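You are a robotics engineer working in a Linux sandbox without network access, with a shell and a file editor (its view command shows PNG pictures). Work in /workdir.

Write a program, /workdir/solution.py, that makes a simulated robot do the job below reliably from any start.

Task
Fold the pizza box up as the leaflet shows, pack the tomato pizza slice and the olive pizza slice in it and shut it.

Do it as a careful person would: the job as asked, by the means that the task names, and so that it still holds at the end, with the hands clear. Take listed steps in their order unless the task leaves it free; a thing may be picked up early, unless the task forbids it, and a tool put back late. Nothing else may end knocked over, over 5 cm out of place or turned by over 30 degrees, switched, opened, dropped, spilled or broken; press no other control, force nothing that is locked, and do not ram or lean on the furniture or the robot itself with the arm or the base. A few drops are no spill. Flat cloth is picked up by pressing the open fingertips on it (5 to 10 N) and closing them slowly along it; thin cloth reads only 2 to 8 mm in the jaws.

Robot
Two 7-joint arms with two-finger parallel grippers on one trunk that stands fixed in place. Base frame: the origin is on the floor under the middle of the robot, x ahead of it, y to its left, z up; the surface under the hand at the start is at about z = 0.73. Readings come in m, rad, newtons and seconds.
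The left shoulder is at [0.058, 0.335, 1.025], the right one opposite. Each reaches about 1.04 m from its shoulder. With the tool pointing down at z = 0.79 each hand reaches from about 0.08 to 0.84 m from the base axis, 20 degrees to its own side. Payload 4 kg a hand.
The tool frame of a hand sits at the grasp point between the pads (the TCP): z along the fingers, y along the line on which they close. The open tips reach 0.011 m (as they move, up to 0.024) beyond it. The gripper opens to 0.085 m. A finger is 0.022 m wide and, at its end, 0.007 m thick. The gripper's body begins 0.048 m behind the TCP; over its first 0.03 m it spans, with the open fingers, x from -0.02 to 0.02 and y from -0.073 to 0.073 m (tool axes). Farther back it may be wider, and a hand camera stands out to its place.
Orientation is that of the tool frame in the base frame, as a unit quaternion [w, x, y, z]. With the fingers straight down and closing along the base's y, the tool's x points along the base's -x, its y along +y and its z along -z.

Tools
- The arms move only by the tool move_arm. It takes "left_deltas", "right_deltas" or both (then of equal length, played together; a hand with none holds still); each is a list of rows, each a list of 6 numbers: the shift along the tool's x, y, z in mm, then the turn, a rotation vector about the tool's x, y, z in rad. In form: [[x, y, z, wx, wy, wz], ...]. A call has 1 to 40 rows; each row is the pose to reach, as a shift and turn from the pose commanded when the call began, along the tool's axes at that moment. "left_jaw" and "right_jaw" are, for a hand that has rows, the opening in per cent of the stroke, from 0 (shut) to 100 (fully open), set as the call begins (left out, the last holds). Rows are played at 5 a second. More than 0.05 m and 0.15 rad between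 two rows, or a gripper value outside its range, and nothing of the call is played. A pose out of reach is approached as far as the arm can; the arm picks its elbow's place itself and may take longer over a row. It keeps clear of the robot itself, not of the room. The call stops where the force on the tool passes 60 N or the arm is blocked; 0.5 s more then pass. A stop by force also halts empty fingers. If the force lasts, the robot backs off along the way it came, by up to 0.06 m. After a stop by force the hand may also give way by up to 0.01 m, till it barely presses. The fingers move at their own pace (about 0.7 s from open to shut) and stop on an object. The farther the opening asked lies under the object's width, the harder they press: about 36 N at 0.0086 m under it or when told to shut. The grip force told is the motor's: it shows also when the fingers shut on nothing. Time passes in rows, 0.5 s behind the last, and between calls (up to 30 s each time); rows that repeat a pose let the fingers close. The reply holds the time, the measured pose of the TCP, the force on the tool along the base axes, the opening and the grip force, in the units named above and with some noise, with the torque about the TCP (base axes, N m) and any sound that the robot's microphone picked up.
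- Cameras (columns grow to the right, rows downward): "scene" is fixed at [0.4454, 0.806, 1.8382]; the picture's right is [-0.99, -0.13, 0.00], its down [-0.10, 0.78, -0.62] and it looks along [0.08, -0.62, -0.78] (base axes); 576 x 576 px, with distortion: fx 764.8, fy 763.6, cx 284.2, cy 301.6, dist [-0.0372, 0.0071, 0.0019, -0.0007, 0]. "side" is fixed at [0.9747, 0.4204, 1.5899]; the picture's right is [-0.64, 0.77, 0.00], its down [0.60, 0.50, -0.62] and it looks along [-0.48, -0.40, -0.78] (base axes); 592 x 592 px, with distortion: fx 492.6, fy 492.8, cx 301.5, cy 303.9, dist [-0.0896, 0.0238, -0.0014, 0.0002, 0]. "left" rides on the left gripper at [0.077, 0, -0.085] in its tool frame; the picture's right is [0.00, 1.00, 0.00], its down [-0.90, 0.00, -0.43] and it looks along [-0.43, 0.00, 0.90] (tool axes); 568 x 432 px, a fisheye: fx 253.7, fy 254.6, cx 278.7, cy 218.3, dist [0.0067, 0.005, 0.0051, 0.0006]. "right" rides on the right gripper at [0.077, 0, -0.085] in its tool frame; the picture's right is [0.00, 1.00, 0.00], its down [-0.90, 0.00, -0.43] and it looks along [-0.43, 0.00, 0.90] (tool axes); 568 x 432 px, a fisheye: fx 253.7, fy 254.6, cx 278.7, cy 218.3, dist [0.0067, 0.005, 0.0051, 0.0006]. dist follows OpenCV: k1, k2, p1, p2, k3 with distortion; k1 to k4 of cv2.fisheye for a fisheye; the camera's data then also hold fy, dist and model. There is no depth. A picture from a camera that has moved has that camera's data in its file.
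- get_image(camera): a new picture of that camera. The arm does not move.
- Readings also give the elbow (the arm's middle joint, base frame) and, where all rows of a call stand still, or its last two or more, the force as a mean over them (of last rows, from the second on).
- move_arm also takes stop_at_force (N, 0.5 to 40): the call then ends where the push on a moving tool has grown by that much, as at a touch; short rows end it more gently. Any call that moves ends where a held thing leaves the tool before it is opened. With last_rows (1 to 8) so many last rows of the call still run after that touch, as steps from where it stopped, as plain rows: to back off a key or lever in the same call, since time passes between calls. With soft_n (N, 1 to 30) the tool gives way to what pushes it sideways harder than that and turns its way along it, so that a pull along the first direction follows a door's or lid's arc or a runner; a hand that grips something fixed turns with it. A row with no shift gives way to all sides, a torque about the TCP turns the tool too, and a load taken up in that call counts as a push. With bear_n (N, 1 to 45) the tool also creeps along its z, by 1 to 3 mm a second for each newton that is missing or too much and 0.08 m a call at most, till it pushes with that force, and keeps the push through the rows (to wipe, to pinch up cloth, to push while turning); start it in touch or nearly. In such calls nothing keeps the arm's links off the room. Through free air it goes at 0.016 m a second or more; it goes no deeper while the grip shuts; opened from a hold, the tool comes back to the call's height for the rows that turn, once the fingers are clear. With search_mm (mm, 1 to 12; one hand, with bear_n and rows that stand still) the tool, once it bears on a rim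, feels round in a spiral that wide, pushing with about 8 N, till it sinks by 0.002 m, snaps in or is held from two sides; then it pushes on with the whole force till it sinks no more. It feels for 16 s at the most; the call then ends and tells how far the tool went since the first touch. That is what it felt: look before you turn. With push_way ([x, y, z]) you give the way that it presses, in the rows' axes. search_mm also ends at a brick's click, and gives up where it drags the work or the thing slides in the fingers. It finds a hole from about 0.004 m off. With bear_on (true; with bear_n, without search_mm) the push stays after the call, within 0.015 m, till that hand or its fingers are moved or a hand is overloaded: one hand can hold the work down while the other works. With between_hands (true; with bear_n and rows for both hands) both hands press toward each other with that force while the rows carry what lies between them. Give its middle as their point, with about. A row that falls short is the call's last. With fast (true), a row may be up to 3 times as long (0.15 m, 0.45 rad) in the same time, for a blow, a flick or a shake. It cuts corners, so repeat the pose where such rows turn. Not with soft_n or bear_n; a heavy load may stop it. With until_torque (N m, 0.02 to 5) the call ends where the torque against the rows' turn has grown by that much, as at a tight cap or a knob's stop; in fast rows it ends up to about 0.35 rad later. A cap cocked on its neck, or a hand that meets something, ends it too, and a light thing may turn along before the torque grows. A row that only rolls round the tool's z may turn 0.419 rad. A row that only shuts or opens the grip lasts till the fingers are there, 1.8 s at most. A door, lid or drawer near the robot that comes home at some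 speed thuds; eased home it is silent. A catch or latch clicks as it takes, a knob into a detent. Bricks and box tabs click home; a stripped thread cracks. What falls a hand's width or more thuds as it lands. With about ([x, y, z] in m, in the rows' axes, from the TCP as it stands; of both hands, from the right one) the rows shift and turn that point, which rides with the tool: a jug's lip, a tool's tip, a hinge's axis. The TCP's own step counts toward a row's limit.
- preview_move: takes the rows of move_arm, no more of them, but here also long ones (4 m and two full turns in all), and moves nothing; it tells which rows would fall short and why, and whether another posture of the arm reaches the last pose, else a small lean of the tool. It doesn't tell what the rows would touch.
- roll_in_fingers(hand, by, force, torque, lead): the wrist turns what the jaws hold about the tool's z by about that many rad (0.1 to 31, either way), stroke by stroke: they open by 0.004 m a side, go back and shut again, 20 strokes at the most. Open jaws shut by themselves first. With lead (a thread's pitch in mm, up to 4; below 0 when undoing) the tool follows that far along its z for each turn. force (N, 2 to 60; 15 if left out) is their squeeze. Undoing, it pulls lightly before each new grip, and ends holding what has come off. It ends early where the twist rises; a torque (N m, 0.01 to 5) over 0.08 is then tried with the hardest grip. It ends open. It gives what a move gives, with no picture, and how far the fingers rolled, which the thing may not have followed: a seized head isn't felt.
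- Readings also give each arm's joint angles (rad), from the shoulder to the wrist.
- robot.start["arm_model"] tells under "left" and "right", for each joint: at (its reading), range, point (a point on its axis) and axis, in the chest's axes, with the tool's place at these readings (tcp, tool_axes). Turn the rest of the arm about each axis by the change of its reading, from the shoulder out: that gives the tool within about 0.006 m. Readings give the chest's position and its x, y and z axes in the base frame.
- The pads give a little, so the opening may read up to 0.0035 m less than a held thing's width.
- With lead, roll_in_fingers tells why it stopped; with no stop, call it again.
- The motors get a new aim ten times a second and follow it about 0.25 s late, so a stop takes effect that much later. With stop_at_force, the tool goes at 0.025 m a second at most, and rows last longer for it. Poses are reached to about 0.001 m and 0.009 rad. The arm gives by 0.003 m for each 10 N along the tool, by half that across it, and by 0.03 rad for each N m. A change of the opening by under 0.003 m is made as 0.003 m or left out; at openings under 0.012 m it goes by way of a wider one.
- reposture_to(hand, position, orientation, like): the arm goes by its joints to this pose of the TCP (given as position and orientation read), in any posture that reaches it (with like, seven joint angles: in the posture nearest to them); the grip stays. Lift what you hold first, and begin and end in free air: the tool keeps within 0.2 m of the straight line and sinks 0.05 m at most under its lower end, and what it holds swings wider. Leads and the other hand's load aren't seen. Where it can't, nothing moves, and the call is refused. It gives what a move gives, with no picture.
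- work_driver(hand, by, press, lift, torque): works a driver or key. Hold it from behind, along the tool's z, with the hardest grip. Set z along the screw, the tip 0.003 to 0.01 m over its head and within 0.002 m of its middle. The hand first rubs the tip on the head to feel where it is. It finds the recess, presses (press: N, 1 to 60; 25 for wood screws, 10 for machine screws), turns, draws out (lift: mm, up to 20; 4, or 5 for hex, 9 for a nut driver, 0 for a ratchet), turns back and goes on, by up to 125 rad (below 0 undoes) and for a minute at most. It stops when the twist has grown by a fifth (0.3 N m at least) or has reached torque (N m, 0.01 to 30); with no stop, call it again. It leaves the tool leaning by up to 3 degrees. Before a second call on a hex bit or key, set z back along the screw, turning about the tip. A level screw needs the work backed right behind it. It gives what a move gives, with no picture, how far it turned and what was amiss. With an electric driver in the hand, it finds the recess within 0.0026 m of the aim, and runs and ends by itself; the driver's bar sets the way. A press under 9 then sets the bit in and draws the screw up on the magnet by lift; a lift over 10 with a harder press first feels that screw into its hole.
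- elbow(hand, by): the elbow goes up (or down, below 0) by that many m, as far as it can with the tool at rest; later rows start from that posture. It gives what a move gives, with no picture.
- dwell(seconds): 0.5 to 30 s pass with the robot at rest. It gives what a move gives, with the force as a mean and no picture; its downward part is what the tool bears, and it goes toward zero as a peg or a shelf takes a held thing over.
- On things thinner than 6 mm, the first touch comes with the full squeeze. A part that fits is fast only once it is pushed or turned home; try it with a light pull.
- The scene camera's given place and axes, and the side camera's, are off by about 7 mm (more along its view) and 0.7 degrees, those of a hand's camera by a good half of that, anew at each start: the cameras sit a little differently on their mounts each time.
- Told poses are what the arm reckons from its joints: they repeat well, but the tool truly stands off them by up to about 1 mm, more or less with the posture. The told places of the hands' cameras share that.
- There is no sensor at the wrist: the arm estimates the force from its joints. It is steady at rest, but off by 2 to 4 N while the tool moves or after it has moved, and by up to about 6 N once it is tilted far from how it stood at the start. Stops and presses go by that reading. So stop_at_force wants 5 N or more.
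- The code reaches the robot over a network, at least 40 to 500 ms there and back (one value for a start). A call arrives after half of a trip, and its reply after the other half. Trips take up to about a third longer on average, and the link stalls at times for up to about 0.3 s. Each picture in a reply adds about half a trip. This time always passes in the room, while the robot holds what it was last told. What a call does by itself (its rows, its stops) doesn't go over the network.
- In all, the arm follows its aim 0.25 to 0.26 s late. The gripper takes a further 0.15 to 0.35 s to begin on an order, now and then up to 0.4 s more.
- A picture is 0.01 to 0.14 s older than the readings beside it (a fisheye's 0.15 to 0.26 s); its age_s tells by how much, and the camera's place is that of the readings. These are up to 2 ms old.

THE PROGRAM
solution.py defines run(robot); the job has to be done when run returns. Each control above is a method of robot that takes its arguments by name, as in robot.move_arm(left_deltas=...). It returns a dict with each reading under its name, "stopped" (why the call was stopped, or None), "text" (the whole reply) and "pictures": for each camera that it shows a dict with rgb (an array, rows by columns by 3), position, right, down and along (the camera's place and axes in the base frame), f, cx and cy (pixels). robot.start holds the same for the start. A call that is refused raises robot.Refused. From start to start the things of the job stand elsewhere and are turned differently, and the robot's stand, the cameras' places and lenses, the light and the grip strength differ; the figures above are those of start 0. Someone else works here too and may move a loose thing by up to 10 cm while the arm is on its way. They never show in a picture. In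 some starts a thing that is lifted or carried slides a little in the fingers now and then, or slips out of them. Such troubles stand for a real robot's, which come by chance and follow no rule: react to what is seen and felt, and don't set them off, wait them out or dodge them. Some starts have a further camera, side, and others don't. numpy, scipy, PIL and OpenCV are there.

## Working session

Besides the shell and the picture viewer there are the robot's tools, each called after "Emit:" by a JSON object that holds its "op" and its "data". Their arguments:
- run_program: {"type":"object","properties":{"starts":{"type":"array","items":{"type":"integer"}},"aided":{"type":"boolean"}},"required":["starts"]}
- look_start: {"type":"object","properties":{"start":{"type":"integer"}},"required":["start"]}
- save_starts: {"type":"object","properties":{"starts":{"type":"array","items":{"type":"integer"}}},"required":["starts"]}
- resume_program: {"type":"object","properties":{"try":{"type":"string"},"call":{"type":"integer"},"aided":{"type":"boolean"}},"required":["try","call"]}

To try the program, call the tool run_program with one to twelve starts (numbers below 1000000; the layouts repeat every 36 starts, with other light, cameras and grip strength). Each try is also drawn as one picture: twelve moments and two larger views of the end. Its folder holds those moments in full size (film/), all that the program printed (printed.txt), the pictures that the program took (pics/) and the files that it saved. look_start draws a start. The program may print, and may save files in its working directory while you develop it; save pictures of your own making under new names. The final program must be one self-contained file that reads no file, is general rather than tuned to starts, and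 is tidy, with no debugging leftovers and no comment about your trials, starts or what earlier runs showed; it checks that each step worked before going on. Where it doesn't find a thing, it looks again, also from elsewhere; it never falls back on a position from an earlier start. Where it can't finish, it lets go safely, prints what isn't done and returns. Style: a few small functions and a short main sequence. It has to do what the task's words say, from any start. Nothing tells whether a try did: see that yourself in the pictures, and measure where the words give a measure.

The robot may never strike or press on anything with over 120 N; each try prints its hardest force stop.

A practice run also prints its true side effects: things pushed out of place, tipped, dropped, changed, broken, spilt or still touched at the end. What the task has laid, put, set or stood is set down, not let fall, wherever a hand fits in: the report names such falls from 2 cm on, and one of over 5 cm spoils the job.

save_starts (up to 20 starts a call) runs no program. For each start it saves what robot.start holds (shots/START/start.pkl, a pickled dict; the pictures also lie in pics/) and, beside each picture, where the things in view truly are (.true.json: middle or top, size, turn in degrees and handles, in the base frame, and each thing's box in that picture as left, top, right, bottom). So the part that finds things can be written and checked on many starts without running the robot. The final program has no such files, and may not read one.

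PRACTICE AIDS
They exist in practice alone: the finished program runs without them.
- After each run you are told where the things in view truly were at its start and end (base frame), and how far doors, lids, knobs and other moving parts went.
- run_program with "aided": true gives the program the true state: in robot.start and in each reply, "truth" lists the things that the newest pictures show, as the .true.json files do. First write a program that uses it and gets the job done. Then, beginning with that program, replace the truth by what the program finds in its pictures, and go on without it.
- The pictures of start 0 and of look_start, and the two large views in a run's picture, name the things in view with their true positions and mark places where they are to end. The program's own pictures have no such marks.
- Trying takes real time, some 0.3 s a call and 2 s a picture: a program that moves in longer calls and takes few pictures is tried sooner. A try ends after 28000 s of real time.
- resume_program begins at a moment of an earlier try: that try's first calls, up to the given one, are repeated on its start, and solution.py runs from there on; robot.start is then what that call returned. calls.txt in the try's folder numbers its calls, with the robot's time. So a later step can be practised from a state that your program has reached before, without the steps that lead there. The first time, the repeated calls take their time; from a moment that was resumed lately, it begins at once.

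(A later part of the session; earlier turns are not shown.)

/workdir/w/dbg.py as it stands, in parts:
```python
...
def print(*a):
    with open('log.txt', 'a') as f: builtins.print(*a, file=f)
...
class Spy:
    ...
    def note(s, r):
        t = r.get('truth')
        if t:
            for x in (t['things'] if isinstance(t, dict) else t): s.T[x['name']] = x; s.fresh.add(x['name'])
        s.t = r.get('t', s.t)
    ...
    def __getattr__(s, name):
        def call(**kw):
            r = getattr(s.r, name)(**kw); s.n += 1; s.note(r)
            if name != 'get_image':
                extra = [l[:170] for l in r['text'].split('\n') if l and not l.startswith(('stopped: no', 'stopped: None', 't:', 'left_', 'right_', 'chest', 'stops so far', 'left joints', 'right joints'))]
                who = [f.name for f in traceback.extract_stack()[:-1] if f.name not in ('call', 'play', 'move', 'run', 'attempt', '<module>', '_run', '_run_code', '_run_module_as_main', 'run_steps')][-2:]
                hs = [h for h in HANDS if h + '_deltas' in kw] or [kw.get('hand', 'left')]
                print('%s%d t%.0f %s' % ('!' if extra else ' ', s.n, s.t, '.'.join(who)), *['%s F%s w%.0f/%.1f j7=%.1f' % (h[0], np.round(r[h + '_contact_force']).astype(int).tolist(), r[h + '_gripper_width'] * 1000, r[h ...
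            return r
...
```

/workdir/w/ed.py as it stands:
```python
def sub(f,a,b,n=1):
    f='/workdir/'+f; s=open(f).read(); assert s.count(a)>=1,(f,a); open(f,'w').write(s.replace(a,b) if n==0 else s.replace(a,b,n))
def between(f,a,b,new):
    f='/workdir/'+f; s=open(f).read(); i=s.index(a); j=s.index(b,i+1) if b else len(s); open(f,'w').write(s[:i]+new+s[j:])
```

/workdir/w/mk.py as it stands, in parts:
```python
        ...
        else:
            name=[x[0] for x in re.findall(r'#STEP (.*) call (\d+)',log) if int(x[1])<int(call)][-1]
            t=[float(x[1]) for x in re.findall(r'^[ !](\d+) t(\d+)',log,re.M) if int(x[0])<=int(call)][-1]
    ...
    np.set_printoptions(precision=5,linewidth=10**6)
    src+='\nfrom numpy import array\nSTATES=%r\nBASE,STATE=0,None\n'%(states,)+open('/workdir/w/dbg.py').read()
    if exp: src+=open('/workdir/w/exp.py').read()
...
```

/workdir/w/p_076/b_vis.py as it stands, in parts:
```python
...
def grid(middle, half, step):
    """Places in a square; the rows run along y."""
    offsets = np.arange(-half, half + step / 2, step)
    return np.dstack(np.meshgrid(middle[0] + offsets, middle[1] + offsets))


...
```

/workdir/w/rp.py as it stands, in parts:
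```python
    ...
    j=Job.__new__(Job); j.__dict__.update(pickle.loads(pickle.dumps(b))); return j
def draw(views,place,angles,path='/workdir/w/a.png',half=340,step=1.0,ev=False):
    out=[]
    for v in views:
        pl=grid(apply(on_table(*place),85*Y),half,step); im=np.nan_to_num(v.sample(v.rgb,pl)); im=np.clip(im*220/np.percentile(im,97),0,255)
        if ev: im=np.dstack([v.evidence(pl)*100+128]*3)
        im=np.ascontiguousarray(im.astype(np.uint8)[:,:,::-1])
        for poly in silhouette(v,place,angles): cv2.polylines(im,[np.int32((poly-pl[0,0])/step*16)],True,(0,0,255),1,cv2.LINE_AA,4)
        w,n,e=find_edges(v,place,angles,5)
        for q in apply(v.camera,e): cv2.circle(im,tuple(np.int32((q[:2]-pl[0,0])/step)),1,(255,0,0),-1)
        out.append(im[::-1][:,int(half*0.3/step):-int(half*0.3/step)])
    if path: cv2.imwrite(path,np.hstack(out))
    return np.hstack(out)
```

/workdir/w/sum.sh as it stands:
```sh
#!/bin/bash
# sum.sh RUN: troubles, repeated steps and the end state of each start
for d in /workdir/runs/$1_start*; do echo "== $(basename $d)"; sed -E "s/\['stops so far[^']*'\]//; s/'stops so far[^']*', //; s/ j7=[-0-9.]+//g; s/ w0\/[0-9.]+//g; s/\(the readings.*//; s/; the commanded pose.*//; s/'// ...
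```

```bash
cd /workdir; for s in 727 729; do sed -n '/#STEP the front wall/,/#STEP the inner/p' runs/079_start$s/log.txt | sed -E "s/\['stops so far[^']*'\]//; s/'stops so far[^']*', //; s/ j7=[-0-9.]+//g; s/ w0\/[0-9.]+//g" | cut -c1-200; done
```

```text
#STEP the front wall call 107 t234
 108 t237 hold.travel l F[-1, 2, 2] r F[0, 0, 2]  
-109 confirm [-0.3 -1.7 -0.2] 50
 110 t239 raise_front.hold r F[1, -1, 2]  
 111 t241 hold.bear r F[1, -5, 30]  
 112 t242 raise_front.straighten_sides l F[-1, 2, 0]  
 113 t244 raise_front.straighten_sides l F[-5, 0, -2] nside=92 
 114 t245 raise_front.straighten_sides l F[1, 0, -1]  
 115 t248 raise_front.straighten_sides l F[0, 1, 2]  
 116 t250 raise_front.straighten_sides l F[4, 2, -1] fside=92 
 117 t251 raise_front.straighten_sides l F[0, 1, 0]  
 118 t254 raise_front.travel l F[0, 0, 1]  
 119 t256 seat.go l F[1, 0, -2]  
 120 t258 seat.go l F[1, 17, 8]  
 121 t260 rise.go l F[1, 15, 1] wtop=11 iwall=11 
 122 t262 seat.go l F[1, 0, 1] wtop=0 iwall=0 
 123 t263 seat.go l F[0, 17, 9]  
 124 t267 rise.go l F[-1, 5, -1] fwall=24 wtop=29 iwall=16 
 125 t272 raise_front.go l F[-3, 0, 15] fwall=90 wtop=91 nfear=100 
 126 t280 raise_front.wait l F[-3, 0, 14]  
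 127 t285 raise_front.go l F[0, 1, -2] fwall=51 wtop=53 iwall=5 
 128 t286 look.lift l F[-1, 1, -1] r F[1, 0, 1]  
 129 t290 look.travel l F[0, 0, -2] r F[1, 0, -1]  
-131 see lr [ 359.7 -167.5  175.3] err [ 0.7 -1.  -0.3] 488 fwall 51/51 
#STEP the inner wall call 131 t290
#STEP the front wall call 108 t235
 109 t238 hold.travel l F[1, -1, -2] r F[0, -1, 1]  
-110 confirm [ 1.4 -0.6 -0. ] 97
 111 t241 raise_front.hold r F[1, -1, 2]  
 112 t242 hold.bear r F[-2, -4, 28]  
 113 t244 raise_front.straighten_sides l F[-2, -2, -1]  
 114 t245 raise_front.straighten_sides l F[-2, 0, 1] nside=92 
 115 t247 raise_front.straighten_sides l F[-1, -2, -1]  
 116 t249 raise_front.straighten_sides l F[-1, -1, -1]  
 117 t251 raise_front.straighten_sides l F[4, -2, 0] fside=92 
 118 t252 raise_front.straighten_sides l F[-2, -1, 0]  
 119 t255 raise_front.travel l F[-1, -4, -2]  
 120 t257 seat.go l F[0, -2, 1]  
 121 t258 seat.go l F[0, 12, 8]  
 122 t261 rise.go l F[0, 10, 2] wtop=10 iwall=11 
 123 t262 seat.go l F[-1, -2, -1] wtop=0 iwall=0 
 124 t264 seat.go l F[1, 12, 7]  
 125 t265 seat.go l F[0, 14, 8]  
 126 t268 rise.go l F[0, 2, 0] fwall=24 wtop=27 iwall=20 
 127 t273 raise_front.go l F[-2, -2, 8] fwall=89 wtop=92 nfear=97 
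 128 t282 raise_front.wait l F[-2, -3, 8]  
 129 t286 raise_front.go l F[-1, -1, 0] fwall=49 wtop=54 iwall=8 
 130 t287 look.lift l F[-2, -1, -1] r F[-1, -2, 1]  
 131 t291 look.travel l F[1, -1, -1] r F[2, -1, -1]  
-133 see lr [ 407.4 -188.1  176.3] err [ 0.4  0.5 -0.1] 475 fwall 49/49 
#STEP the inner wall call 133 t291
```

```bash
cd /workdir; grep -hoE "(left|right) hand out of reach[^(]*\(row [0-9]+: [^(;]*" runs/0[5-7]*/log.txt | sed -E 's/out of reach.*row [0-9]+: / /' | sort | uniq -c | sort -rn; grep -E "out of reach" runs/07*/log.txt | sed -E 's/ [lr] F.*\[.(left|right) hand out of reach[^(]*\(row [0-9]+: / \1 /' | cut -c1-170 | grep -v 079_start724 | head -30; python3 - <<'E'
import pickle,numpy as np
s=pickle.load(open('/workdir/shots/0/start.pkl','rb'))
m=s['arm_model']
for h in ('left','right'):
    print(h,{k:v for k,v in m[h].items() if k!='joints'} if isinstance(m[h],dict) else '')
    for j in (m[h]['joints'] if isinstance(m[h],dict) and 'joints' in m[h] else []): print(j)
print(s.keys())
E
```

```text
      9 left hand  joint 4 at its end 
      9 left hand  joint 1 at its end 
      2 right hand  joint 4 at its end 
left {'at': [-0.32079, 0.40736, -0.71262, 1.58895, 0.27646, 1.24913, 2.70229], 'range': [[-3.05433, 3.05433], [-2.19911, 2.19911], [-3.05433, 3.05433], [0.03491, 2.53073], [-3.05433, 3.05433], [-2.04204, 2.04204], [-3.05433, 3.05433]], 'point': [[0.06, 0.33, -0.1284], [0.0583, 0.3351, 0.0], [0.1354, 0.3674, 0.1932], [0.2124, 0.3879, 0.388], [0.3892, 0.298, 0.3237], [0.4801, 0.2551, 0.2902], [0.4799, 0.255, 0.1227]], 'axis': [[0.0, 0.0, -1.0], [-0.3154, 0.949, 0.0], [0.376, 0.125, 0.9182], [0.3311, 0.9073, -0.2591], [0.8585, -0.4036, -0.3164], [0.4254, 0.905, -0.0001], [-0.0003, 0.0, -1.0]], 'slides': [False, False, False, False, False,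 False, False], 'tcp': [0.4799, 0.255, -0.0193], 'tool_axes': [[-1.0, 0.0001, 0.0003], [0.0001, 1.0, 0.0], [-0.0003, 0.0, -1.0]]}
right {'at': [-0.28239, 0.55013, -0.95347, 1.40132, 0.44628, 1.41441, 2.47313], 'range': [[-3.05433, 3.05433], [-2.19911, 2.19911], [-3.05433, 3.05433], [0.03491, 2.53073], [-3.05433, 3.05433], [-2.04204, 2.04204], [-3.05433, 3.05433]], 'point': [[0.06, -0.33, -0.1284], [0.0585, -0.3352, 0.0], [0.1623, -0.3719, 0.1793], [0.2647, -0.3978, 0.3614], [0.4232, -0.2655, 0.3319], [0.5053, -0.2006, 0.3155], [0.5053, -0.2003, 0.1481]], 'axis': [[0.0, 0.0, 1.0], [0.2787, 0.9604, 0.0], [-0.502, 0.1457, -0.8525], [-0.5063, 0.7496, 0.4263], [-0.7758, -0.6118, 0.1545], [-0.6193, 0.7852, -0.0002], [-0.001, -0.0006, 1.0]], 'slides': [False, False, False, False, False, False, False], 'tcp': [0.5055, -0.2002, 0.006], 'tool_axes': [[-1.0, 0.0006, -0.001], [0.0006, 1.0, 0.0006], [0.001, 0.0006, -1.0]]}
dict_keys(['stopped', 'text', 't', 'left_position', 'left_orientation', 'left_contact_force', 'left_moment', 'left_gripper_width', 'left_grasp_force', 'left_joint angles', 'left_elbow', 'right_position', 'right_orientation', 'right_contact_force', 'right_moment', 'right_gripper_width', 'right_grasp_force', 'right_joint angles', 'right_elbow', 'chest position', 'chest axes', 'pictures', 'arm_model'])
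```

```bash
cd /workdir; ls w | head -100; cat runs/079_start724/pics/308_left.json 2>/dev/null | head -c 900; ls runs/079_start724/ | head -40
```

```text
a.png
b.png
chk.py
core.py
cstat.py
dbg.py
dry.py
e1.py
e2.py
e3.py
e4.py
e5.py
e6.py
e7.py
e8.py
ed.py
ends077.png
ev.py
exp.py
exp_grip.py
kin.py
lay.py
leaf.py
lg.sh
lib.py
m_scene_0.png
m_scene_1.png
m_scene_2.png
m_side_0.png
m_side_1.png
m_side_2.png
mk.py
mont.py
off.py
ov.py
p379.png
p_049
p_054
p_071
p_076
q.py
rp.py
sl.py
st.py
sum.sh
summ.py
t1.py
tv.py
tv2.py
tv3.py
tv4.py
tv5.py
tv6.py
tv7.py
x.py
calls.txt
film
film.png
log.txt
pics
printed.txt
sees.pkl
solution.py
state_106.pkl
state_131.pkl
state_158.pkl
state_201.pkl
state_205.pkl
state_21.pkl
state_224.pkl
state_252.pkl
state_266.pkl
state_39.pkl
state_58.pkl
state_70.pkl
state_82.pkl
state_9.pkl
state_94.pkl
```

```bash
cd /workdir; cat w/kin.py; python3 - <<'E'
import sys; sys.path.insert(0,'w')
from ed import *
sub('w/dbg.py',"r = getattr(s.r, name)(**kw); s.n += 1; s.note(r)\n","r = getattr(s.r, name)(**kw); s.n += 1; s.note(r)\n            with open('joints.txt', 'a') as f: builtins.print(s.n, *r.get('left_joint angles', []), *r.get('right_joint angles', []), *r.get('left_elbow', []), *r.get('right_elbow', []), *r.get('left_position', []), *r.get('right_position', []), file=f)\n")
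E
python3 w/mk.py; cat runs/079_start724/pics/309_right.json 2>/dev/null | head -c 1500; ls runs/079_start724/pics | tail -5
```

```text
class Arm:
    def __init__(s,model,chest):
        s.at=A(model['at']); s.rng=A(model['range']); s.pt=A(model['point'])+chest; s.ax=A([unit(a) for a in model['axis']])
        s.tcp=A(model['tcp'])+chest; s.R0=A(model['tool_axes']).T
    def fk(s,q):
        R=np.eye(3); t=np.zeros(3); P=[];W=[]
        for p,a,d in zip(s.pt,s.ax,q-s.at):
            P.append(R@p+t); W.append(R@a)
            Q=Rot.from_rotvec(a*d).as_matrix(); t=t+R@(p-Q@p); R=R@Q
        return R@s.tcp+t,R@s.R0,A(P),A(W)
    def step(s,q,p,R,pull=None):
        p0,R0,P,W=s.fk(q)
        e=np.r_[p-p0,Rot.from_matrix(R@R0.T).as_rotvec()]
        J=np.vstack([np.cross(W,p0-P).T,W.T]); Ji=J.T@np.linalg.inv(J@J.T+1e-4*np.eye(6))
        dq=Ji@e
        if pull is not None: dq+=(np.eye(7)-Ji@J)@pull
        return q+dq*min(1,0.3/max(abs(dq).max(),1e-9)),e
    def ik(s,p,R,q3=-0.5):
        """elbow-up posture with the third joint near q3"""
        q=s.at.copy(); q[2]=q3
        for it in range(60):
            if it<3:
                R0=s.fk(q); x=R0[1][:,0]; q[6]+=np.arctan2(np.cross(x,R[:,0])@R0[3][6],x@R[:,0])
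            q,e=s.step(q,p,R,np.eye(7)[2]*(q3-q[2]))
            q[3]=max(q[3],0.05)
        if abs(q[4])>np.pi/2 and abs((q[4]+np.pi)%(2*np.pi)-np.pi)>2.2: q[4]+=np.pi; q[5]*=-1; q[6]+=np.pi
        q=(q+np.pi)%(2*np.pi)-np.pi
        return q,np.linalg.norm(e[:3]),min((q-s.rng[:,0]).min(),(s.rng[:,1]-q).min())
def hand_boxes(w):
    t=tip(w/1000)*1000; h=w/2; B=[]
    k=64+9*w/85; kz=-62-26*w/85
    for s in (1,-1):
        for x,y0,y1,z0,z1 in [(11,h,h+7,t-38,t),(11,h,h+12,t-40,t-7),(17,h,h+34,t-54,t-40)]+[(20,(h+34)*(1-u)+k*u-16,(h+34)*(1-u)+k*u,(t-47)*(1-u)+kz*u-7,(t-47)*(1-u)+kz*u+5) for u in (0.25,0.5,0.75,1)]:
            B.append((-x,x,*sorted((s*y0,s*y1)),z0,z1))
    B+=[(-20,20,-42,42,-102,-48),(-38,38,-38,38,-160,-102),(-42,42,-42,42,-350,-160),(-56,-30,-20,20,-122,-84),(66,102,-18,18,-115,-84),(38,70,-6,6,-127,-105),(38,85,-45,45,-167,-139)]
    return A(B,float)
def hand_points(w,res=9):
    out=[]
    for b in hand_boxes(w):
        g=[np.linspace(b[2*i],b[2*i+1],int(np.ceil((b[2*i+1]-b[2*i])/res))+1) for i in range(3)]
        P=np.stack(np.meshgrid(*g),-1).reshape(-1,3)
        out.append(P[((P==b[::2])|(P==b[1::2])).any(1)])
    return np.vstack(out)/1000
_HP={}
def hp(pose,w):
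    if w not in _HP: _HP[w]=hand_points(w,14)
    return _HP[w]@pose[1].T+pose[0]
def dist_to_hand(P,pose,w):
    L=(P-pose[0])@pose[1]*1000; B=hand_boxes(w)
    d=np.maximum(np.maximum(B[None,:,::2]-L[:,None],L[:,None]-B[None,:,1::2]),0)
    return np.sqrt((d*d).sum(2)).min()
def gap(a,wa,b,wb): return dist_to_hand(hp(a,wa),b,wb)
370_right.png
376_left.json
376_left.png
377_right.json
377_right.png
```

Emit:
{"op": "run_program", "data": {"starts": [724,4,6,12,25], "aided": true}}

```text
start 724: the program ran to its end; ended at 667 s after 334 calls; force stops 0; side effects: olive slice was dropped, not set down; olive pizza slice was let fall 5 cm into its place; picture: runs/080_start724/film.png
truly, at the start (base frame, m): pizza box middle [0.367, -0.083, 0.731], turned 180.0 degrees; tomato pizza slice middle [0.317, 0.289, 0.75], turned 62.0 degrees; pizza box inside top [0.367, -0.084, 0.732], turned 180.0 degrees; olive pizza slice middle [0.394, 0.251, 0.75], turned 67.0 degrees; bottle pump middle [0.501, 0.57, 0.796], turned 0.0 degrees; pizza box leaflet middle [0.732, -0.117, 0.863], turned -72.0 degrees; pizza box left side middle [0.484, -0.084, 0.731], turned to 0.0 degrees (shut 90.0, open 0.0); palm brush middle [0.58, 0.575, 0.774], turned 90.0 degrees; pizza box left back ear middle [0.483, -0.204, 0.731], turned to 0.0 degrees (shut 90.0, open 0.0); serving board middle [0.355, 0.27, 0.736], turned -26.0 degrees; pizza box left front ear middle [0.485, 0.037, 0.731], turned to -0.0 degrees (shut 90.0, open 0.0); pizza box back wall middle [0.366, -0.204, 0.731], turned to -0.0 degrees (shut 90.0, open 0.0); pizza box left lid wing middle [0.474, -0.326, 0.731], turned to 0.0 degrees (shut 90.0, open 0.0); pizza box front wall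 middle [0.368, 0.038, 0.731], turned to -0.0 degrees (shut 90.0, open 0.0); small wooden board middle [0.585, 0.645, 0.771], turned -90.0 degrees; pizza box wall top middle [0.369, 0.066, 0.731], turned to -0.0 degrees (shut 90.0, open 0.0)
truly, at the end (base frame, m): pizza box middle [0.309, -0.011, 0.731], turned 180.0 degrees; tomato pizza slice middle [0.312, -0.06, 0.74], turned 180.0 degrees; pizza box inside top [0.309, -0.012, 0.732], turned 180.0 degrees; olive pizza slice middle [0.321, 0.036, 0.74], turned -176.0 degrees; pizza box wall top middle [0.309, 0.082, 0.783], turned to 93.7 degrees (shut 90.0, open 0.0); pizza box front wall middle [0.309, 0.084, 0.757], turned to 89.5 degrees (shut 90.0, open 0.0); pizza box inner wall middle [0.309, 0.079, 0.757], turned to 85.5 degrees (shut 90.0, open 0.0); pizza box right front ear middle [0.248, 0.082, 0.756], turned to 89.6 degrees (shut 90.0, open 0.0); pizza box right lid wing middle [0.221, -0.252, 0.752], turned to 94.0 degrees (shut 90.0, open 0.0); pizza box left front ear middle [0.371, 0.081, 0.757], turned to 89.6 degrees (shut 90.0, open 0.0); pizza box right back ear middle [0.245, -0.1, 0.756], turned to 94.7 degrees (shut 90.0, open 0.0); pizza box right side middle [0.218, -0.01, 0.757], turned to 90.6 degrees (shut 90.0, open 0.0); pizza box lid middle [0.307, -0.249, 0.731], turned to 0.0 degrees (shut 90.0, open 0.0); pizza box left lid wing middle [0.393, -0.253, 0.752], turned to 93.5 degrees (shut 90.0, open 0.0); pizza box left back ear middle [0.371, -0.102, 0.757], turned to 93.6 degrees (shut 90.0, open 0.0); pizza box back wall middle [0.308, -0.132, 0.731], turned to 0.0 degrees (shut 90.0, open 0.0)
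truly, parts that move: pizza box left side turns from 90 (shut) to 0 (open) degrees: 0 at the start, 0 to 149.5 on the way, 89.8 at the end; pizza box left back ear turns from 90 (shut) to 0 (open) degrees: 0 at the start, -27.7 to 159.1 on the way, 93.6 at the end; pizza box left front ear turns from 90 (shut) to 0 (open) degrees: -0 at the start, -27.7 to 155.5 on the way, 89.6 at the end; pizza box back wall turns from 90 (shut) to 0 (open) degrees: -0 at the start, -3.1 to 80.3 on the way, 0 at the end; pizza box left lid wing turns from 90 (shut) to 0 (open) degrees: 0 at the start, 0 to 157.5 on the way, 93.5 at the end; pizza box front wall turns from 90 (shut) to 0 (open) degrees: -0 at the start, -0.1 to 90.6 on the way, 89.5 at the end; pizza box wall top turns from 90 (shut) to 0 (open) degrees: -0 at the start, -0 to 99.2 on the way, 93.7 at the end; pizza box inner wall turns from 90 (shut) to 0 (open) degrees: -0 at the start, -0 to 105.7 on the way, 85.5 at the end

start 4: the program ran to its end; ended at 735 s after 331 calls; force stops 0; side effects: none; picture: runs/080_start4/film.png
truly, at the start (base frame, m): pizza box middle [0.367, -0.083, 0.731], turned 180.0 degrees; tomato pizza slice middle [0.317, 0.289, 0.75], turned 62.0 degrees; pizza box inside top [0.367, -0.084, 0.732], turned 180.0 degrees; olive pizza slice middle [0.394, 0.251, 0.75], turned 67.0 degrees; serving board middle [0.355, 0.27, 0.736], turned -26.0 degrees; bottle pump middle [0.501, 0.57, 0.796], turned 0.0 degrees; pizza box left side middle [0.484, -0.084, 0.731], turned to 0.0 degrees (shut 90.0, open 0.0); pizza box left front ear middle [0.485, 0.038, 0.731], turned to -0.0 degrees (shut 90.0, open 0.0); pizza box left back ear middle [0.483,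 -0.204, 0.731], turned to 0.0 degrees (shut 90.0, open 0.0); pizza box front wall middle [0.368, 0.038, 0.731], turned to -0.0 degrees (shut 90.0, open 0.0); pizza box back wall middle [0.366, -0.204, 0.731], turned to -0.0 degrees (shut 90.0, open 0.0); pizza box leaflet middle [0.732, -0.117, 0.863], turned -72.0 degrees; pizza box wall top middle [0.368, 0.066, 0.731], turned to -0.0 degrees (shut 90.0, open 0.0); pizza box inner wall middle [0.369, 0.094, 0.731], turned to -0.0 degrees (shut 90.0, open 0.0); pizza box right side middle [0.25, -0.082, 0.731], turned to 0.0 degrees (shut 90.0, open 0.0); palm brush middle [0.58, 0.575, 0.774], turned 90.0 degrees
truly, at the end (base frame, m): pizza box middle [0.31, -0.009, 0.731], turned 180.0 degrees; tomato pizza slice middle [0.31, -0.061, 0.74], turned 180.0 degrees; pizza box inside top [0.31, -0.011, 0.732], turned 180.0 degrees; olive pizza slice middle [0.322, 0.038, 0.74], turned -174.0 degrees; pizza box wall top middle [0.31, 0.083, 0.783], turned to 94.3 degrees (shut 90.0, open 0.0); pizza box front wall middle [0.31, 0.085, 0.757], turned to 89.5 degrees (shut 90.0, open 0.0); pizza box inner wall middle [0.31, 0.08, 0.757], turned to 84.9 degrees (shut 90.0, open 0.0); pizza box right front ear middle [0.248, 0.083, 0.757], turned to 89.6 degrees (shut 90.0, open 0.0); pizza box right lid wing middle [0.224, -0.251, 0.752], turned to 92.9 degrees (shut 90.0, open 0.0); pizza box left front ear middle [0.372, 0.083, 0.757], turned to 89.6 degrees (shut 90.0, open 0.0); pizza box right back ear middle [0.247, -0.1, 0.757], turned to 93.4 degrees (shut 90.0, open 0.0); pizza box right side middle [0.219, -0.009, 0.757], turned to 89.8 degrees (shut 90.0, open 0.0); pizza box lid middle [0.31, -0.247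, 0.731], turned to -0.3 degrees (shut 90.0, open 0.0); pizza box left lid wing middle [0.396, -0.251, 0.752], turned to 94.6 degrees (shut 90.0, open 0.0); pizza box back wall middle [0.31, -0.13, 0.731], turned to 0.2 degrees (shut 90.0, open 0.0); pizza box left back ear middle [0.374, -0.1, 0.757], turned to 92.8 degrees (shut 90.0, open 0.0)
truly, parts that move: pizza box left side turns from 90 (shut) to 0 (open) degrees: 0 at the start, 0 to 148.8 on the way, 89.8 at the end; pizza box left front ear turns from 90 (shut) to 0 (open) degrees: -0 at the start, -27.2 to 156.2 on the way, 89.6 at the end; pizza box left back ear turns from 90 (shut) to 0 (open) degrees: 0 at the start, -27.2 to 156.9 on the way, 92.8 at the end; pizza box front wall turns from 90 (shut) to 0 (open) degrees: -0 at the start, -0.1 to 90.5 on the way, 89.5 at the end; pizza box back wall turns from 90 (shut) to 0 (open) degrees: -0 at the start, -3.2 to 80.3 on the way, 0.2 at the end; pizza box wall top turns from 90 (shut) to 0 (open) degrees: -0 at the start, -0 to 102.9 on the way, 94.3 at the end; pizza box inner wall turns from 90 (shut) to 0 (open) degrees: -0 at the start, -0 to 105.6 on the way, 84.9 at the end; pizza box right side turns from 90 (shut) to 0 (open) degrees: 0 at the start, 0 to 148.7 on the way, 89.8 at the end

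start 6: the program ran to its end; ended at 887 s after 363 calls; force stops 0; side effects: none; picture: runs/080_start6/film.png
truly, at the start (base frame, m): pizza box middle [0.46, -0.281, 0.731], turned -173.0 degrees; tomato pizza slice middle [0.608, 0.043, 0.75], turned -154.0 degrees; pizza box inside top [0.461, -0.282, 0.732], turned -173.0 degrees; olive pizza slice middle [0.568, 0.119, 0.75], turned -149.0 degrees; pizza box back wall middle [0.476, -0.401, 0.731], turned to -0.0 degrees (shut 90.0, open 0.0); pizza box right side middle [0.344, -0.296, 0.731], turned to -0.0 degrees (shut 90.0, open 0.0); pizza box right back ear middle [0.36, -0.415, 0.731], turned to 0.0 degrees (shut 90.0, open 0.0); serving board middle [0.588, 0.081, 0.736], turned 118.0 degrees; pizza box left side middle [0.576, -0.266, 0.731], turned to 0.0 degrees (shut 90.0, open 0.0); pizza box front wall middle [0.445, -0.161, 0.731], turned to -0.0 degrees (shut 90.0, open 0.0); pizza box left back ear middle [0.592, -0.385, 0.731], turned to 0.0 degrees (shut 90.0, open 0.0); pizza box right front ear middle [0.329, -0.176, 0.731], turned to -0.0 degrees (shut 90.0, open 0.0); pizza box wall top middle [0.441, -0.133, 0.731], turned to -0.0 degrees (shut 90.0, open 0.0); pizza box lid middle [0.491, -0.517, 0.731], turned to 0.0 degrees (shut 90.0, open 0.0); pizza box inner wall middle [0.438, -0.106, 0.731], turned to -0.0 degrees (shut 90.0, open 0.0); pizza box right lid wing middle [0.384, -0.535, 0.731], turned to 0.0 degrees (shut 90.0, open 0.0)
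truly, at the end (base frame, m): pizza box middle [0.44, -0.167, 0.731], turned 179.0 degrees; tomato pizza slice middle [0.443, -0.214, 0.74], turned 175.0 degrees; pizza box inside top [0.44, -0.168, 0.732], turned 179.0 degrees; olive pizza slice middle [0.442, -0.14, 0.74], turned -178.0 degrees; pizza box wall top middle [0.441, -0.074, 0.783], turned to 94.0 degrees (shut 90.0, open 0.0); pizza box lid middle [0.44, -0.172, 0.785], turned to 90.8 degrees (shut 90.0, open 0.0); pizza box lid flap middle [0.44, -0.08, 0.765], turned to 88.9 degrees (shut 90.0, open 0.0); pizza box front wall middle [0.441, -0.072, 0.757], turned to 89.5 degrees (shut 90.0, open 0.0); pizza box inner wall middle [0.44, -0.077, 0.757], turned to 85.2 degrees (shut 90.0, open 0.0); pizza box right front ear middle [0.379, -0.074, 0.757], turned to 89.6 degrees (shut 90.0, open 0.0); pizza box left front ear middle [0.502, -0.075, 0.757], turned to 89.6 degrees (shut 90.0, open 0.0); pizza box right lid wing middle [0.353, -0.167, 0.764], turned to 93.2 degrees (shut 90.0, open 0.0); pizza box back wall middle [0.439, -0.262, 0.757], turned to 88.0 degrees (shut 90.0, open 0.0); pizza box right back ear middle [0.375, -0.257, 0.757], turned to 93.3 degrees (shut 90.0, open 0.0); pizza box right side middle [0.349, -0.166, 0.757], turned to 89.7 degrees (shut 90.0, open 0.0); pizza box left lid wing middle [0.526, -0.169, 0.764], turned to 94.3 degrees (shut 90.0, open 0.0)
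truly, parts that move: pizza box back wall turns from 90 (shut) to 0 (open) degrees: -0 at the start, -3.2 to 90.5 on the way, 88 at the end; pizza box right side turns from 90 (shut) to 0 (open) degrees: -0 at the start, -0 to 148.4 on the way, 89.7 at the end; pizza box right back ear turns from 90 (shut) to 0 (open) degrees: 0 at the start, -26.1 to 159.5 on the way, 93.3 at the end; pizza box left side turns from 90 (shut) to 0 (open) degrees: 0 at the start, 0 to 148.8 on the way, 89.7 at the end; pizza box front wall turns from 90 (shut) to 0 (open) degrees: -0 at the start, -0.1 to 90.5 on the way, 89.5 at the end; pizza box left back ear turns from 90 (shut) to 0 (open) degrees: 0 at the start, -27.3 to 156.8 on the way, 91.9 at the end; pizza box right front ear turns from 90 (shut) to 0 (open) degrees: -0 at the start, -26.2 to 158.8 on the way, 89.6 at the end; pizza box wall top turns from 90 (shut) to 0 (open) degrees: -0 at the start, -0 to 102.4 on the way, 94 at the end

start 12: the program ran to its end; ended at 749 s after 351 calls; force stops 0; side effects: none; picture: runs/080_start12/film.png
truly, at the start (base frame, m): pizza box middle [0.569, -0.233, 0.731], turned -162.0 degrees; tomato pizza slice middle [0.539, 0.169, 0.75], turned 36.0 degrees; pizza box inside top [0.57, -0.234, 0.732], turned -162.0 degrees; olive pizza slice middle [0.592, 0.101, 0.75], turned 41.0 degrees; pizza box right side middle [0.458, -0.269, 0.731], turned to 0.0 degrees (shut 90.0, open 0.0); pizza box right front ear middle [0.421, -0.153, 0.731], turned to -0.0 degrees (shut 90.0, open 0.0); pizza box front wall middle [0.532, -0.118, 0.731], turned to -0.0 degrees (shut 90.0, open 0.0); pizza box right back ear middle [0.495, -0.383, 0.731],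 turned to 0.0 degrees (shut 90.0, open 0.0); pizza box back wall middle [0.607, -0.347, 0.731], turned to -0.0 degrees (shut 90.0, open 0.0); pizza box wall top middle [0.523, -0.091, 0.731], turned to -0.0 degrees (shut 90.0, open 0.0); pizza box inner wall middle [0.514, -0.064, 0.731], turned to -0.0 degrees (shut 90.0, open 0.0); serving board middle [0.566, 0.135, 0.736], turned -52.0 degrees; pizza box left side middle [0.681, -0.196, 0.731], turned to 0.0 degrees (shut 90.0, open 0.0); pizza box left front ear middle [0.643, -0.081, 0.731], turned to -0.0 degrees (shut 90.0, open 0.0); pizza box left back ear middle [0.717, -0.311, 0.731], turned to 0.0 degrees (shut 90.0, open 0.0); pizza box right lid wing middle [0.541, -0.496, 0.731], turned to 0.0 degrees (shut 90.0, open 0.0)
truly, at the end (base frame, m): pizza box middle [0.443, -0.122, 0.731], turned 180.0 degrees; tomato pizza slice middle [0.446, -0.183, 0.74], turned -178.0 degrees; pizza box inside top [0.443, -0.123, 0.732], turned 180.0 degrees; olive pizza slice middle [0.447, -0.113, 0.74], turned 178.0 degrees; pizza box wall top middle [0.443, -0.029, 0.783], turned to 94.2 degrees (shut 90.0, open 0.0); pizza box lid middle [0.443, -0.127, 0.782], turned to 92.8 degrees (shut 90.0, open 0.0); pizza box lid flap middle [0.443, -0.035, 0.759], turned to 87.1 degrees (shut 90.0, open 0.0); pizza box front wall middle [0.443, -0.027, 0.757], turned to 89.5 degrees (shut 90.0, open 0.0); pizza box inner wall middle [0.443, -0.032, 0.757], turned to 85.0 degrees (shut 90.0, open 0.0); pizza box right front ear middle [0.382, -0.029, 0.757], turned to 89.6 degrees (shut 90.0, open 0.0); pizza box left front ear middle [0.505, -0.03, 0.757], turned to 89.6 degrees (shut 90.0, open 0.0); pizza box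 right lid wing middle [0.356, -0.123, 0.761], turned to 91.8 degrees (shut 90.0, open 0.0); pizza box back wall middle [0.442, -0.217, 0.757], turned to 87.7 degrees (shut 90.0, open 0.0); pizza box right back ear middle [0.379, -0.214, 0.757], turned to 89.5 degrees (shut 90.0, open 0.0); pizza box right side middle [0.352, -0.121, 0.757], turned to 89.7 degrees (shut 90.0, open 0.0); pizza box left back ear middle [0.506, -0.215, 0.757], turned to 89.5 degrees (shut 90.0, open 0.0)
truly, parts that move: pizza box right side turns from 90 (shut) to 0 (open) degrees: 0 at the start, 0 to 147.3 on the way, 89.7 at the end; pizza box right front ear turns from 90 (shut) to 0 (open) degrees: -0 at the start, -23.1 to 160.7 on the way, 89.6 at the end; pizza box front wall turns from 90 (shut) to 0 (open) degrees: -0 at the start, -0.1 to 90.5 on the way, 89.5 at the end; pizza box right back ear turns from 90 (shut) to 0 (open) degrees: 0 at the start, -23.1 to 157.7 on the way, 89.5 at the end; pizza box back wall turns from 90 (shut) to 0 (open) degrees: -0 at the start, -2.7 to 90.5 on the way, 87.7 at the end; pizza box wall top turns from 90 (shut) to 0 (open) degrees: -0 at the start, -0 to 102.8 on the way, 94.2 at the end; pizza box inner wall turns from 90 (shut) to 0 (open) degrees: -0 at the start, -0 to 105.8 on the way, 85 at the end; pizza box left side turns from 90 (shut) to 0 (open) degrees: 0 at the start, 0 to 149.8 on the way, 89.7 at the end

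start 25: the program ran to its end; ended at 750 s after 345 calls; force stops 0; side effects: none; picture: runs/080_start25/film.png
truly, at the start (base frame, m): pizza box middle [0.386, -0.205, 0.731], turned -164.0 degrees; tomato pizza slice middle [0.372, 0.106, 0.75], turned -165.0 degrees; pizza box inside top [0.386, -0.206, 0.732], turned -164.0 degrees; olive pizza slice middle [0.347, 0.188, 0.75], turned -160.0 degrees; pizza box left side middle [0.499, -0.173, 0.731], turned to 0.0 degrees (shut 90.0, open 0.0); pizza box leaflet middle [0.702, -0.286, 0.863], turned -80.0 degrees; serving board middle [0.359, 0.147, 0.736], turned 107.0 degrees; pizza box left back ear middle [0.53, -0.289, 0.731], turned to 0.0 degrees (shut 90.0, open 0.0); pizza box back wall middle [0.418, -0.321, 0.731], turned to -0.0 degrees (shut 90.0, open 0.0); bottle pump middle [0.501, 0.47, 0.796], turned 0.0 degrees; pizza box left front ear middle [0.466, -0.056, 0.731], turned to -0.0 degrees (shut 90.0, open 0.0); pizza box front wall middle [0.353, -0.088, 0.731], turned to -0.0 degrees (shut 90.0, open 0.0); pizza box left lid wing middle [0.555, -0.408, 0.731], turned to 0.0 degrees (shut 90.0, open 0.0); pizza box wall top middle [0.346, -0.061, 0.731], turned to -0.0 degrees (shut 90.0, open 0.0); palm brush middle [0.58, 0.475, 0.774], turned 90.0 degrees; pizza box right side middle [0.273, -0.236, 0.731], turned to 0.0 degrees (shut 90.0, open 0.0)
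truly, at the end (base frame, m): pizza box middle [0.31, -0.098, 0.731], turned 180.0 degrees; tomato pizza slice middle [0.311, -0.152, 0.74], turned -180.0 degrees; pizza box inside top [0.31, -0.099, 0.732], turned 180.0 degrees; pizza box wall top middle [0.31, -0.005, 0.783], turned to 94.0 degrees (shut 90.0, open 0.0); pizza box lid middle [0.31, -0.103, 0.782], turned to 92.8 degrees (shut 90.0, open 0.0); pizza box lid flap middle [0.31, -0.012, 0.759], turned to 87.0 degrees (shut 90.0, open 0.0); pizza box front wall middle [0.31, -0.003, 0.757], turned to 89.5 degrees (shut 90.0, open 0.0); pizza box inner wall middle [0.31, -0.008, 0.757], turned to 85.2 degrees (shut 90.0, open 0.0); pizza box right front ear middle [0.248, -0.005, 0.757], turned to 89.6 degrees (shut 90.0, open 0.0); pizza box left front ear middle [0.372, -0.006, 0.757], turned to 89.6 degrees (shut 90.0, open 0.0); pizza box right lid wing middle [0.223, -0.1, 0.761], turned to 92.9 degrees (shut 90.0, open 0.0); pizza box back wall middle [0.31, -0.194, 0.757], turned to 87.8 degrees (shut 90.0, open 0.0); pizza box right back ear middle [0.247, -0.19, 0.757], turned to 90.0 degrees (shut 90.0, open 0.0); pizza box right side middle [0.219, -0.098, 0.757], turned to 90.4 degrees (shut 90.0, open 0.0); pizza box left back ear middle [0.373, -0.19, 0.757], turned to 89.8 degrees (shut 90.0, open 0.0); pizza box left lid wing middle [0.396, -0.1, 0.761], turned to 93.7 degrees (shut 90.0, open 0.0)
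truly, parts that move: pizza box left side turns from 90 (shut) to 0 (open) degrees: 0 at the start, 0 to 148.9 on the way, 89.9 at the end; pizza box left back ear turns from 90 (shut) to 0 (open) degrees: 0 at the start, -27.5 to 157.9 on the way, 89.8 at the end; pizza box back wall turns from 90 (shut) to 0 (open) degrees: -0 at the start, -2.4 to 90.5 on the way, 87.8 at the end; pizza box left front ear turns from 90 (shut) to 0 (open) degrees: -0 at the start, -27.6 to 158.3 on the way, 89.6 at the end; pizza box front wall turns from 90 (shut) to 0 (open) degrees: -0 at the start, -0.1 to 90.6 on the way, 89.5 at the end; pizza box left lid wing turns from 90 (shut) to 0 (open) degrees: 0 at the start, 0 to 157.2 on the way, 93.7 at the end; pizza box wall top turns from 90 (shut) to 0 (open) degrees: -0 at the start, -0 to 102.8 on the way, 94 at the end; pizza box right side turns from 90 (shut) to 0 (open) degrees: 0 at the start, 0 to 149.9 on the way, 90.4 at the end
```

```bash
cd /workdir; w/sum.sh 080 170 | grep -v "slices_seen.travel"; cat > w/jp.py <<'E'
import sys,glob,re,numpy as np,matplotlib; matplotlib.use('Agg'); import matplotlib.pyplot as P
ds=sorted(glob.glob(f'/workdir/runs/{sys.argv[1]}*'))
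f,ax=P.subplots(len(ds),2,figsize=(18,2.9*len(ds)),squeeze=False)
for d,a in zip(ds,ax):
    J=np.array([[float(x) for x in l.split()] for l in open(d+'/joints.txt') if len(l.split())==27])
    for k in (0,1):
        for j in range(7): a[k].plot(J[:,0],J[:,1+7*k+j],label=f'j{j+1}',lw=1.8 if j in(0,2) else 0.8)
        a[k].set_ylim(-3.2,3.2); a[k].set_title(d[-12:]+' '+'lr'[k],fontsize=8); a[k].grid()
        for m in re.finditer(r'#STEP (.*) call (\d+)',open(d+'/log.txt').read()): a[k].axvline(int(m[2]),c='k',lw=.4)
ax[0,0].legend(ncol=7,fontsize=7); P.tight_layout(); P.savefig('/workdir/w/a.png',dpi=75)
E
python3 w/jp.py 080
```

```text
== 080_start12
!147 t327 lock_front.press_tabs l F[0, 0, 0] w18/0.5 wtop=77 iwall=96 nfear=90 [stopped in row 6 (left hand): the held thing left the tool
#END call 351 t748 {fwall: 90, wtop: 94, iwall: 85, bwall: 88, lid: 93, flap: 87, nside: 90, nwing: 92, nbear: 90, nfear: 90, fside: 90, fwing: 95, fbear: 90, ffear: 90}
== 080_start25
!282 t610 pick.lift l F[1, 1, -2] w49/1.1 tomato[371, 104, 804, 195, 0] [stopped in row 5 (left hand): the held thing left the tool
#END call 345 t749 {fwall: 90, wtop: 94, iwall: 85, bwall: 88, lid: 93, flap: 87, nside: 90, nwing: 93, nbear: 90, nfear: 90, fside: 90, fwing: 94, fbear: 90, ffear: 90}
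== 080_start4
!302 t699 put.travel l F[0, 1, -1] w50/1.1 olive[328, 63, 805, 157, 1] [left hand out of reach, approached as far as the arm can: row 13 (row 13: joint 1 at its end (1 is
!303 t700 put.travel l F[-1, 0, -2] w50/1.1  [left hand out of reach, approached as far as the arm can: row 1 (row 1: joint 1 at its end (1 is at the shoulder); short by 
packing the slices: the left hand cannot reach
!304 t701 let_go l F[1, 1, 0] w50/1.3 olive[331, 63, 792, 158, 0] [left hand out of reach, approached as far as the arm can: row 4 (row 4: joint 1 at its end (1 is at the
packing the slices: the left hand cannot reach
packing the slices: the left hand cannot reach
packing the slices: the left hand cannot reach
Stopped: packing the slices did not work. Not done: packing the slices, shutting the lid.
#END call 331 t735 {fwall: 90, wtop: 94, iwall: 85, bwall: 0, lid: 0, flap: 61, nside: 90, nwing: 93, nbear: 93, nfear: 90, fside: 90, fwing: 95, fbear: 93, ffear: 90}
== 080_start6
#END call 363 t885 {fwall: 90, wtop: 94, iwall: 85, bwall: 88, lid: 91, flap: 89, nside: 90, nwing: 93, nbear: 93, nfear: 90, fside: 90, fwing: 94, fbear: 92, ffear: 90}
== 080_start724
!305 t635 put.travel l F[1, 1, 0] w50/1.3 olive[330, 63, 803, 156, 0] [left hand out of reach, approached as far as the arm can: row 12 (row 12: joint 1 at its end (1 is 
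!306 t636 put.travel l F[-1, 1, -1] w50/1.4  [left hand out of reach, approached as far as the arm can: row 1 (row 1: joint 1 at its end (1 is at the shoulder); short by 
packing the slices: the left hand cannot reach
!307 t637 let_go l F[0, 2, 0] w50/1.4 olive[332, 63, 794, 157, 0] [left hand out of reach, approached as far as the arm can: row 3 (row 3: joint 1 at its end (1 is at the
packing the slices: the left hand cannot reach
packing the slices: the left hand cannot reach
packing the slices: the left hand cannot reach
Stopped: packing the slices did not work. Not done: packing the slices, shutting the lid.
#END call 334 t667 {fwall: 90, wtop: 94, iwall: 86, bwall: 0, lid: 0, flap: 64, nside: 91, nwing: 94, nbear: 95, nfear: 90, fside: 90, fwing: 94, fbear: 94, ffear: 90}Traceback (most recent call last):
  File "/workdir/w/jp.py", line 1, in <module>
    import sys,glob,re,numpy as np,matplotlib; matplotlib.use('Agg'); import matplotlib.pyplot as P
    ^^^^^^^^^^^^^^^^^^^^^^^^^^^^^^^^^^^^^^^^^
ModuleNotFoundError: No module named 'matplotlib'
```

```bash
cd /workdir; cat > w/jp.py <<'E'
import sys,glob,re,numpy as np,cv2
ds=sorted(glob.glob(f'/workdir/runs/{sys.argv[1]}*'))
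W,H=800,240; im=np.full((H*len(ds),2*W,3),255,np.uint8)
C=[(0,0,255),(0,160,0),(255,0,0),(120,120,120),(0,180,220),(200,0,200),(200,200,200)]
for i,d in enumerate(ds):
    J=np.array([[float(x) for x in l.split()] for l in open(d+'/joints.txt') if len(l.split())==27])
    for k in (0,1):
        px=lambda n:k*W+(n-J[0,0])/(J[-1,0]-J[0,0])*(W-10); py=lambda q:i*H+H/2-q/3.2*H/2
        for q in (-3.05,0,3.05): cv2.line(im,(k*W,int(py(q))),(k*W+W-10,int(py(q))),(0,0,0),1)
        for m in re.finditer(r'#STEP (.*) call (\d+)',open(d+'/log.txt').read()): cv2.line(im,(int(px(int(m[2]))),i*H),(int(px(int(m[2]))),i*H+H),(220,220,220),1)
        for j in range(6,-1,-1): cv2.polylines(im,[np.int32(np.c_[px(J[:,0]),py(J[:,1+7*k+j])])],False,C[j],2 if j in(0,2) else 1)
        cv2.putText(im,d[-12:]+' '+'lr'[k],(k*W+5,i*H+20),0,.5,(0,0,0))
cv2.imwrite('/workdir/w/a.png',im)
E
python3 w/jp.py 080
```

```text
(no output)
```

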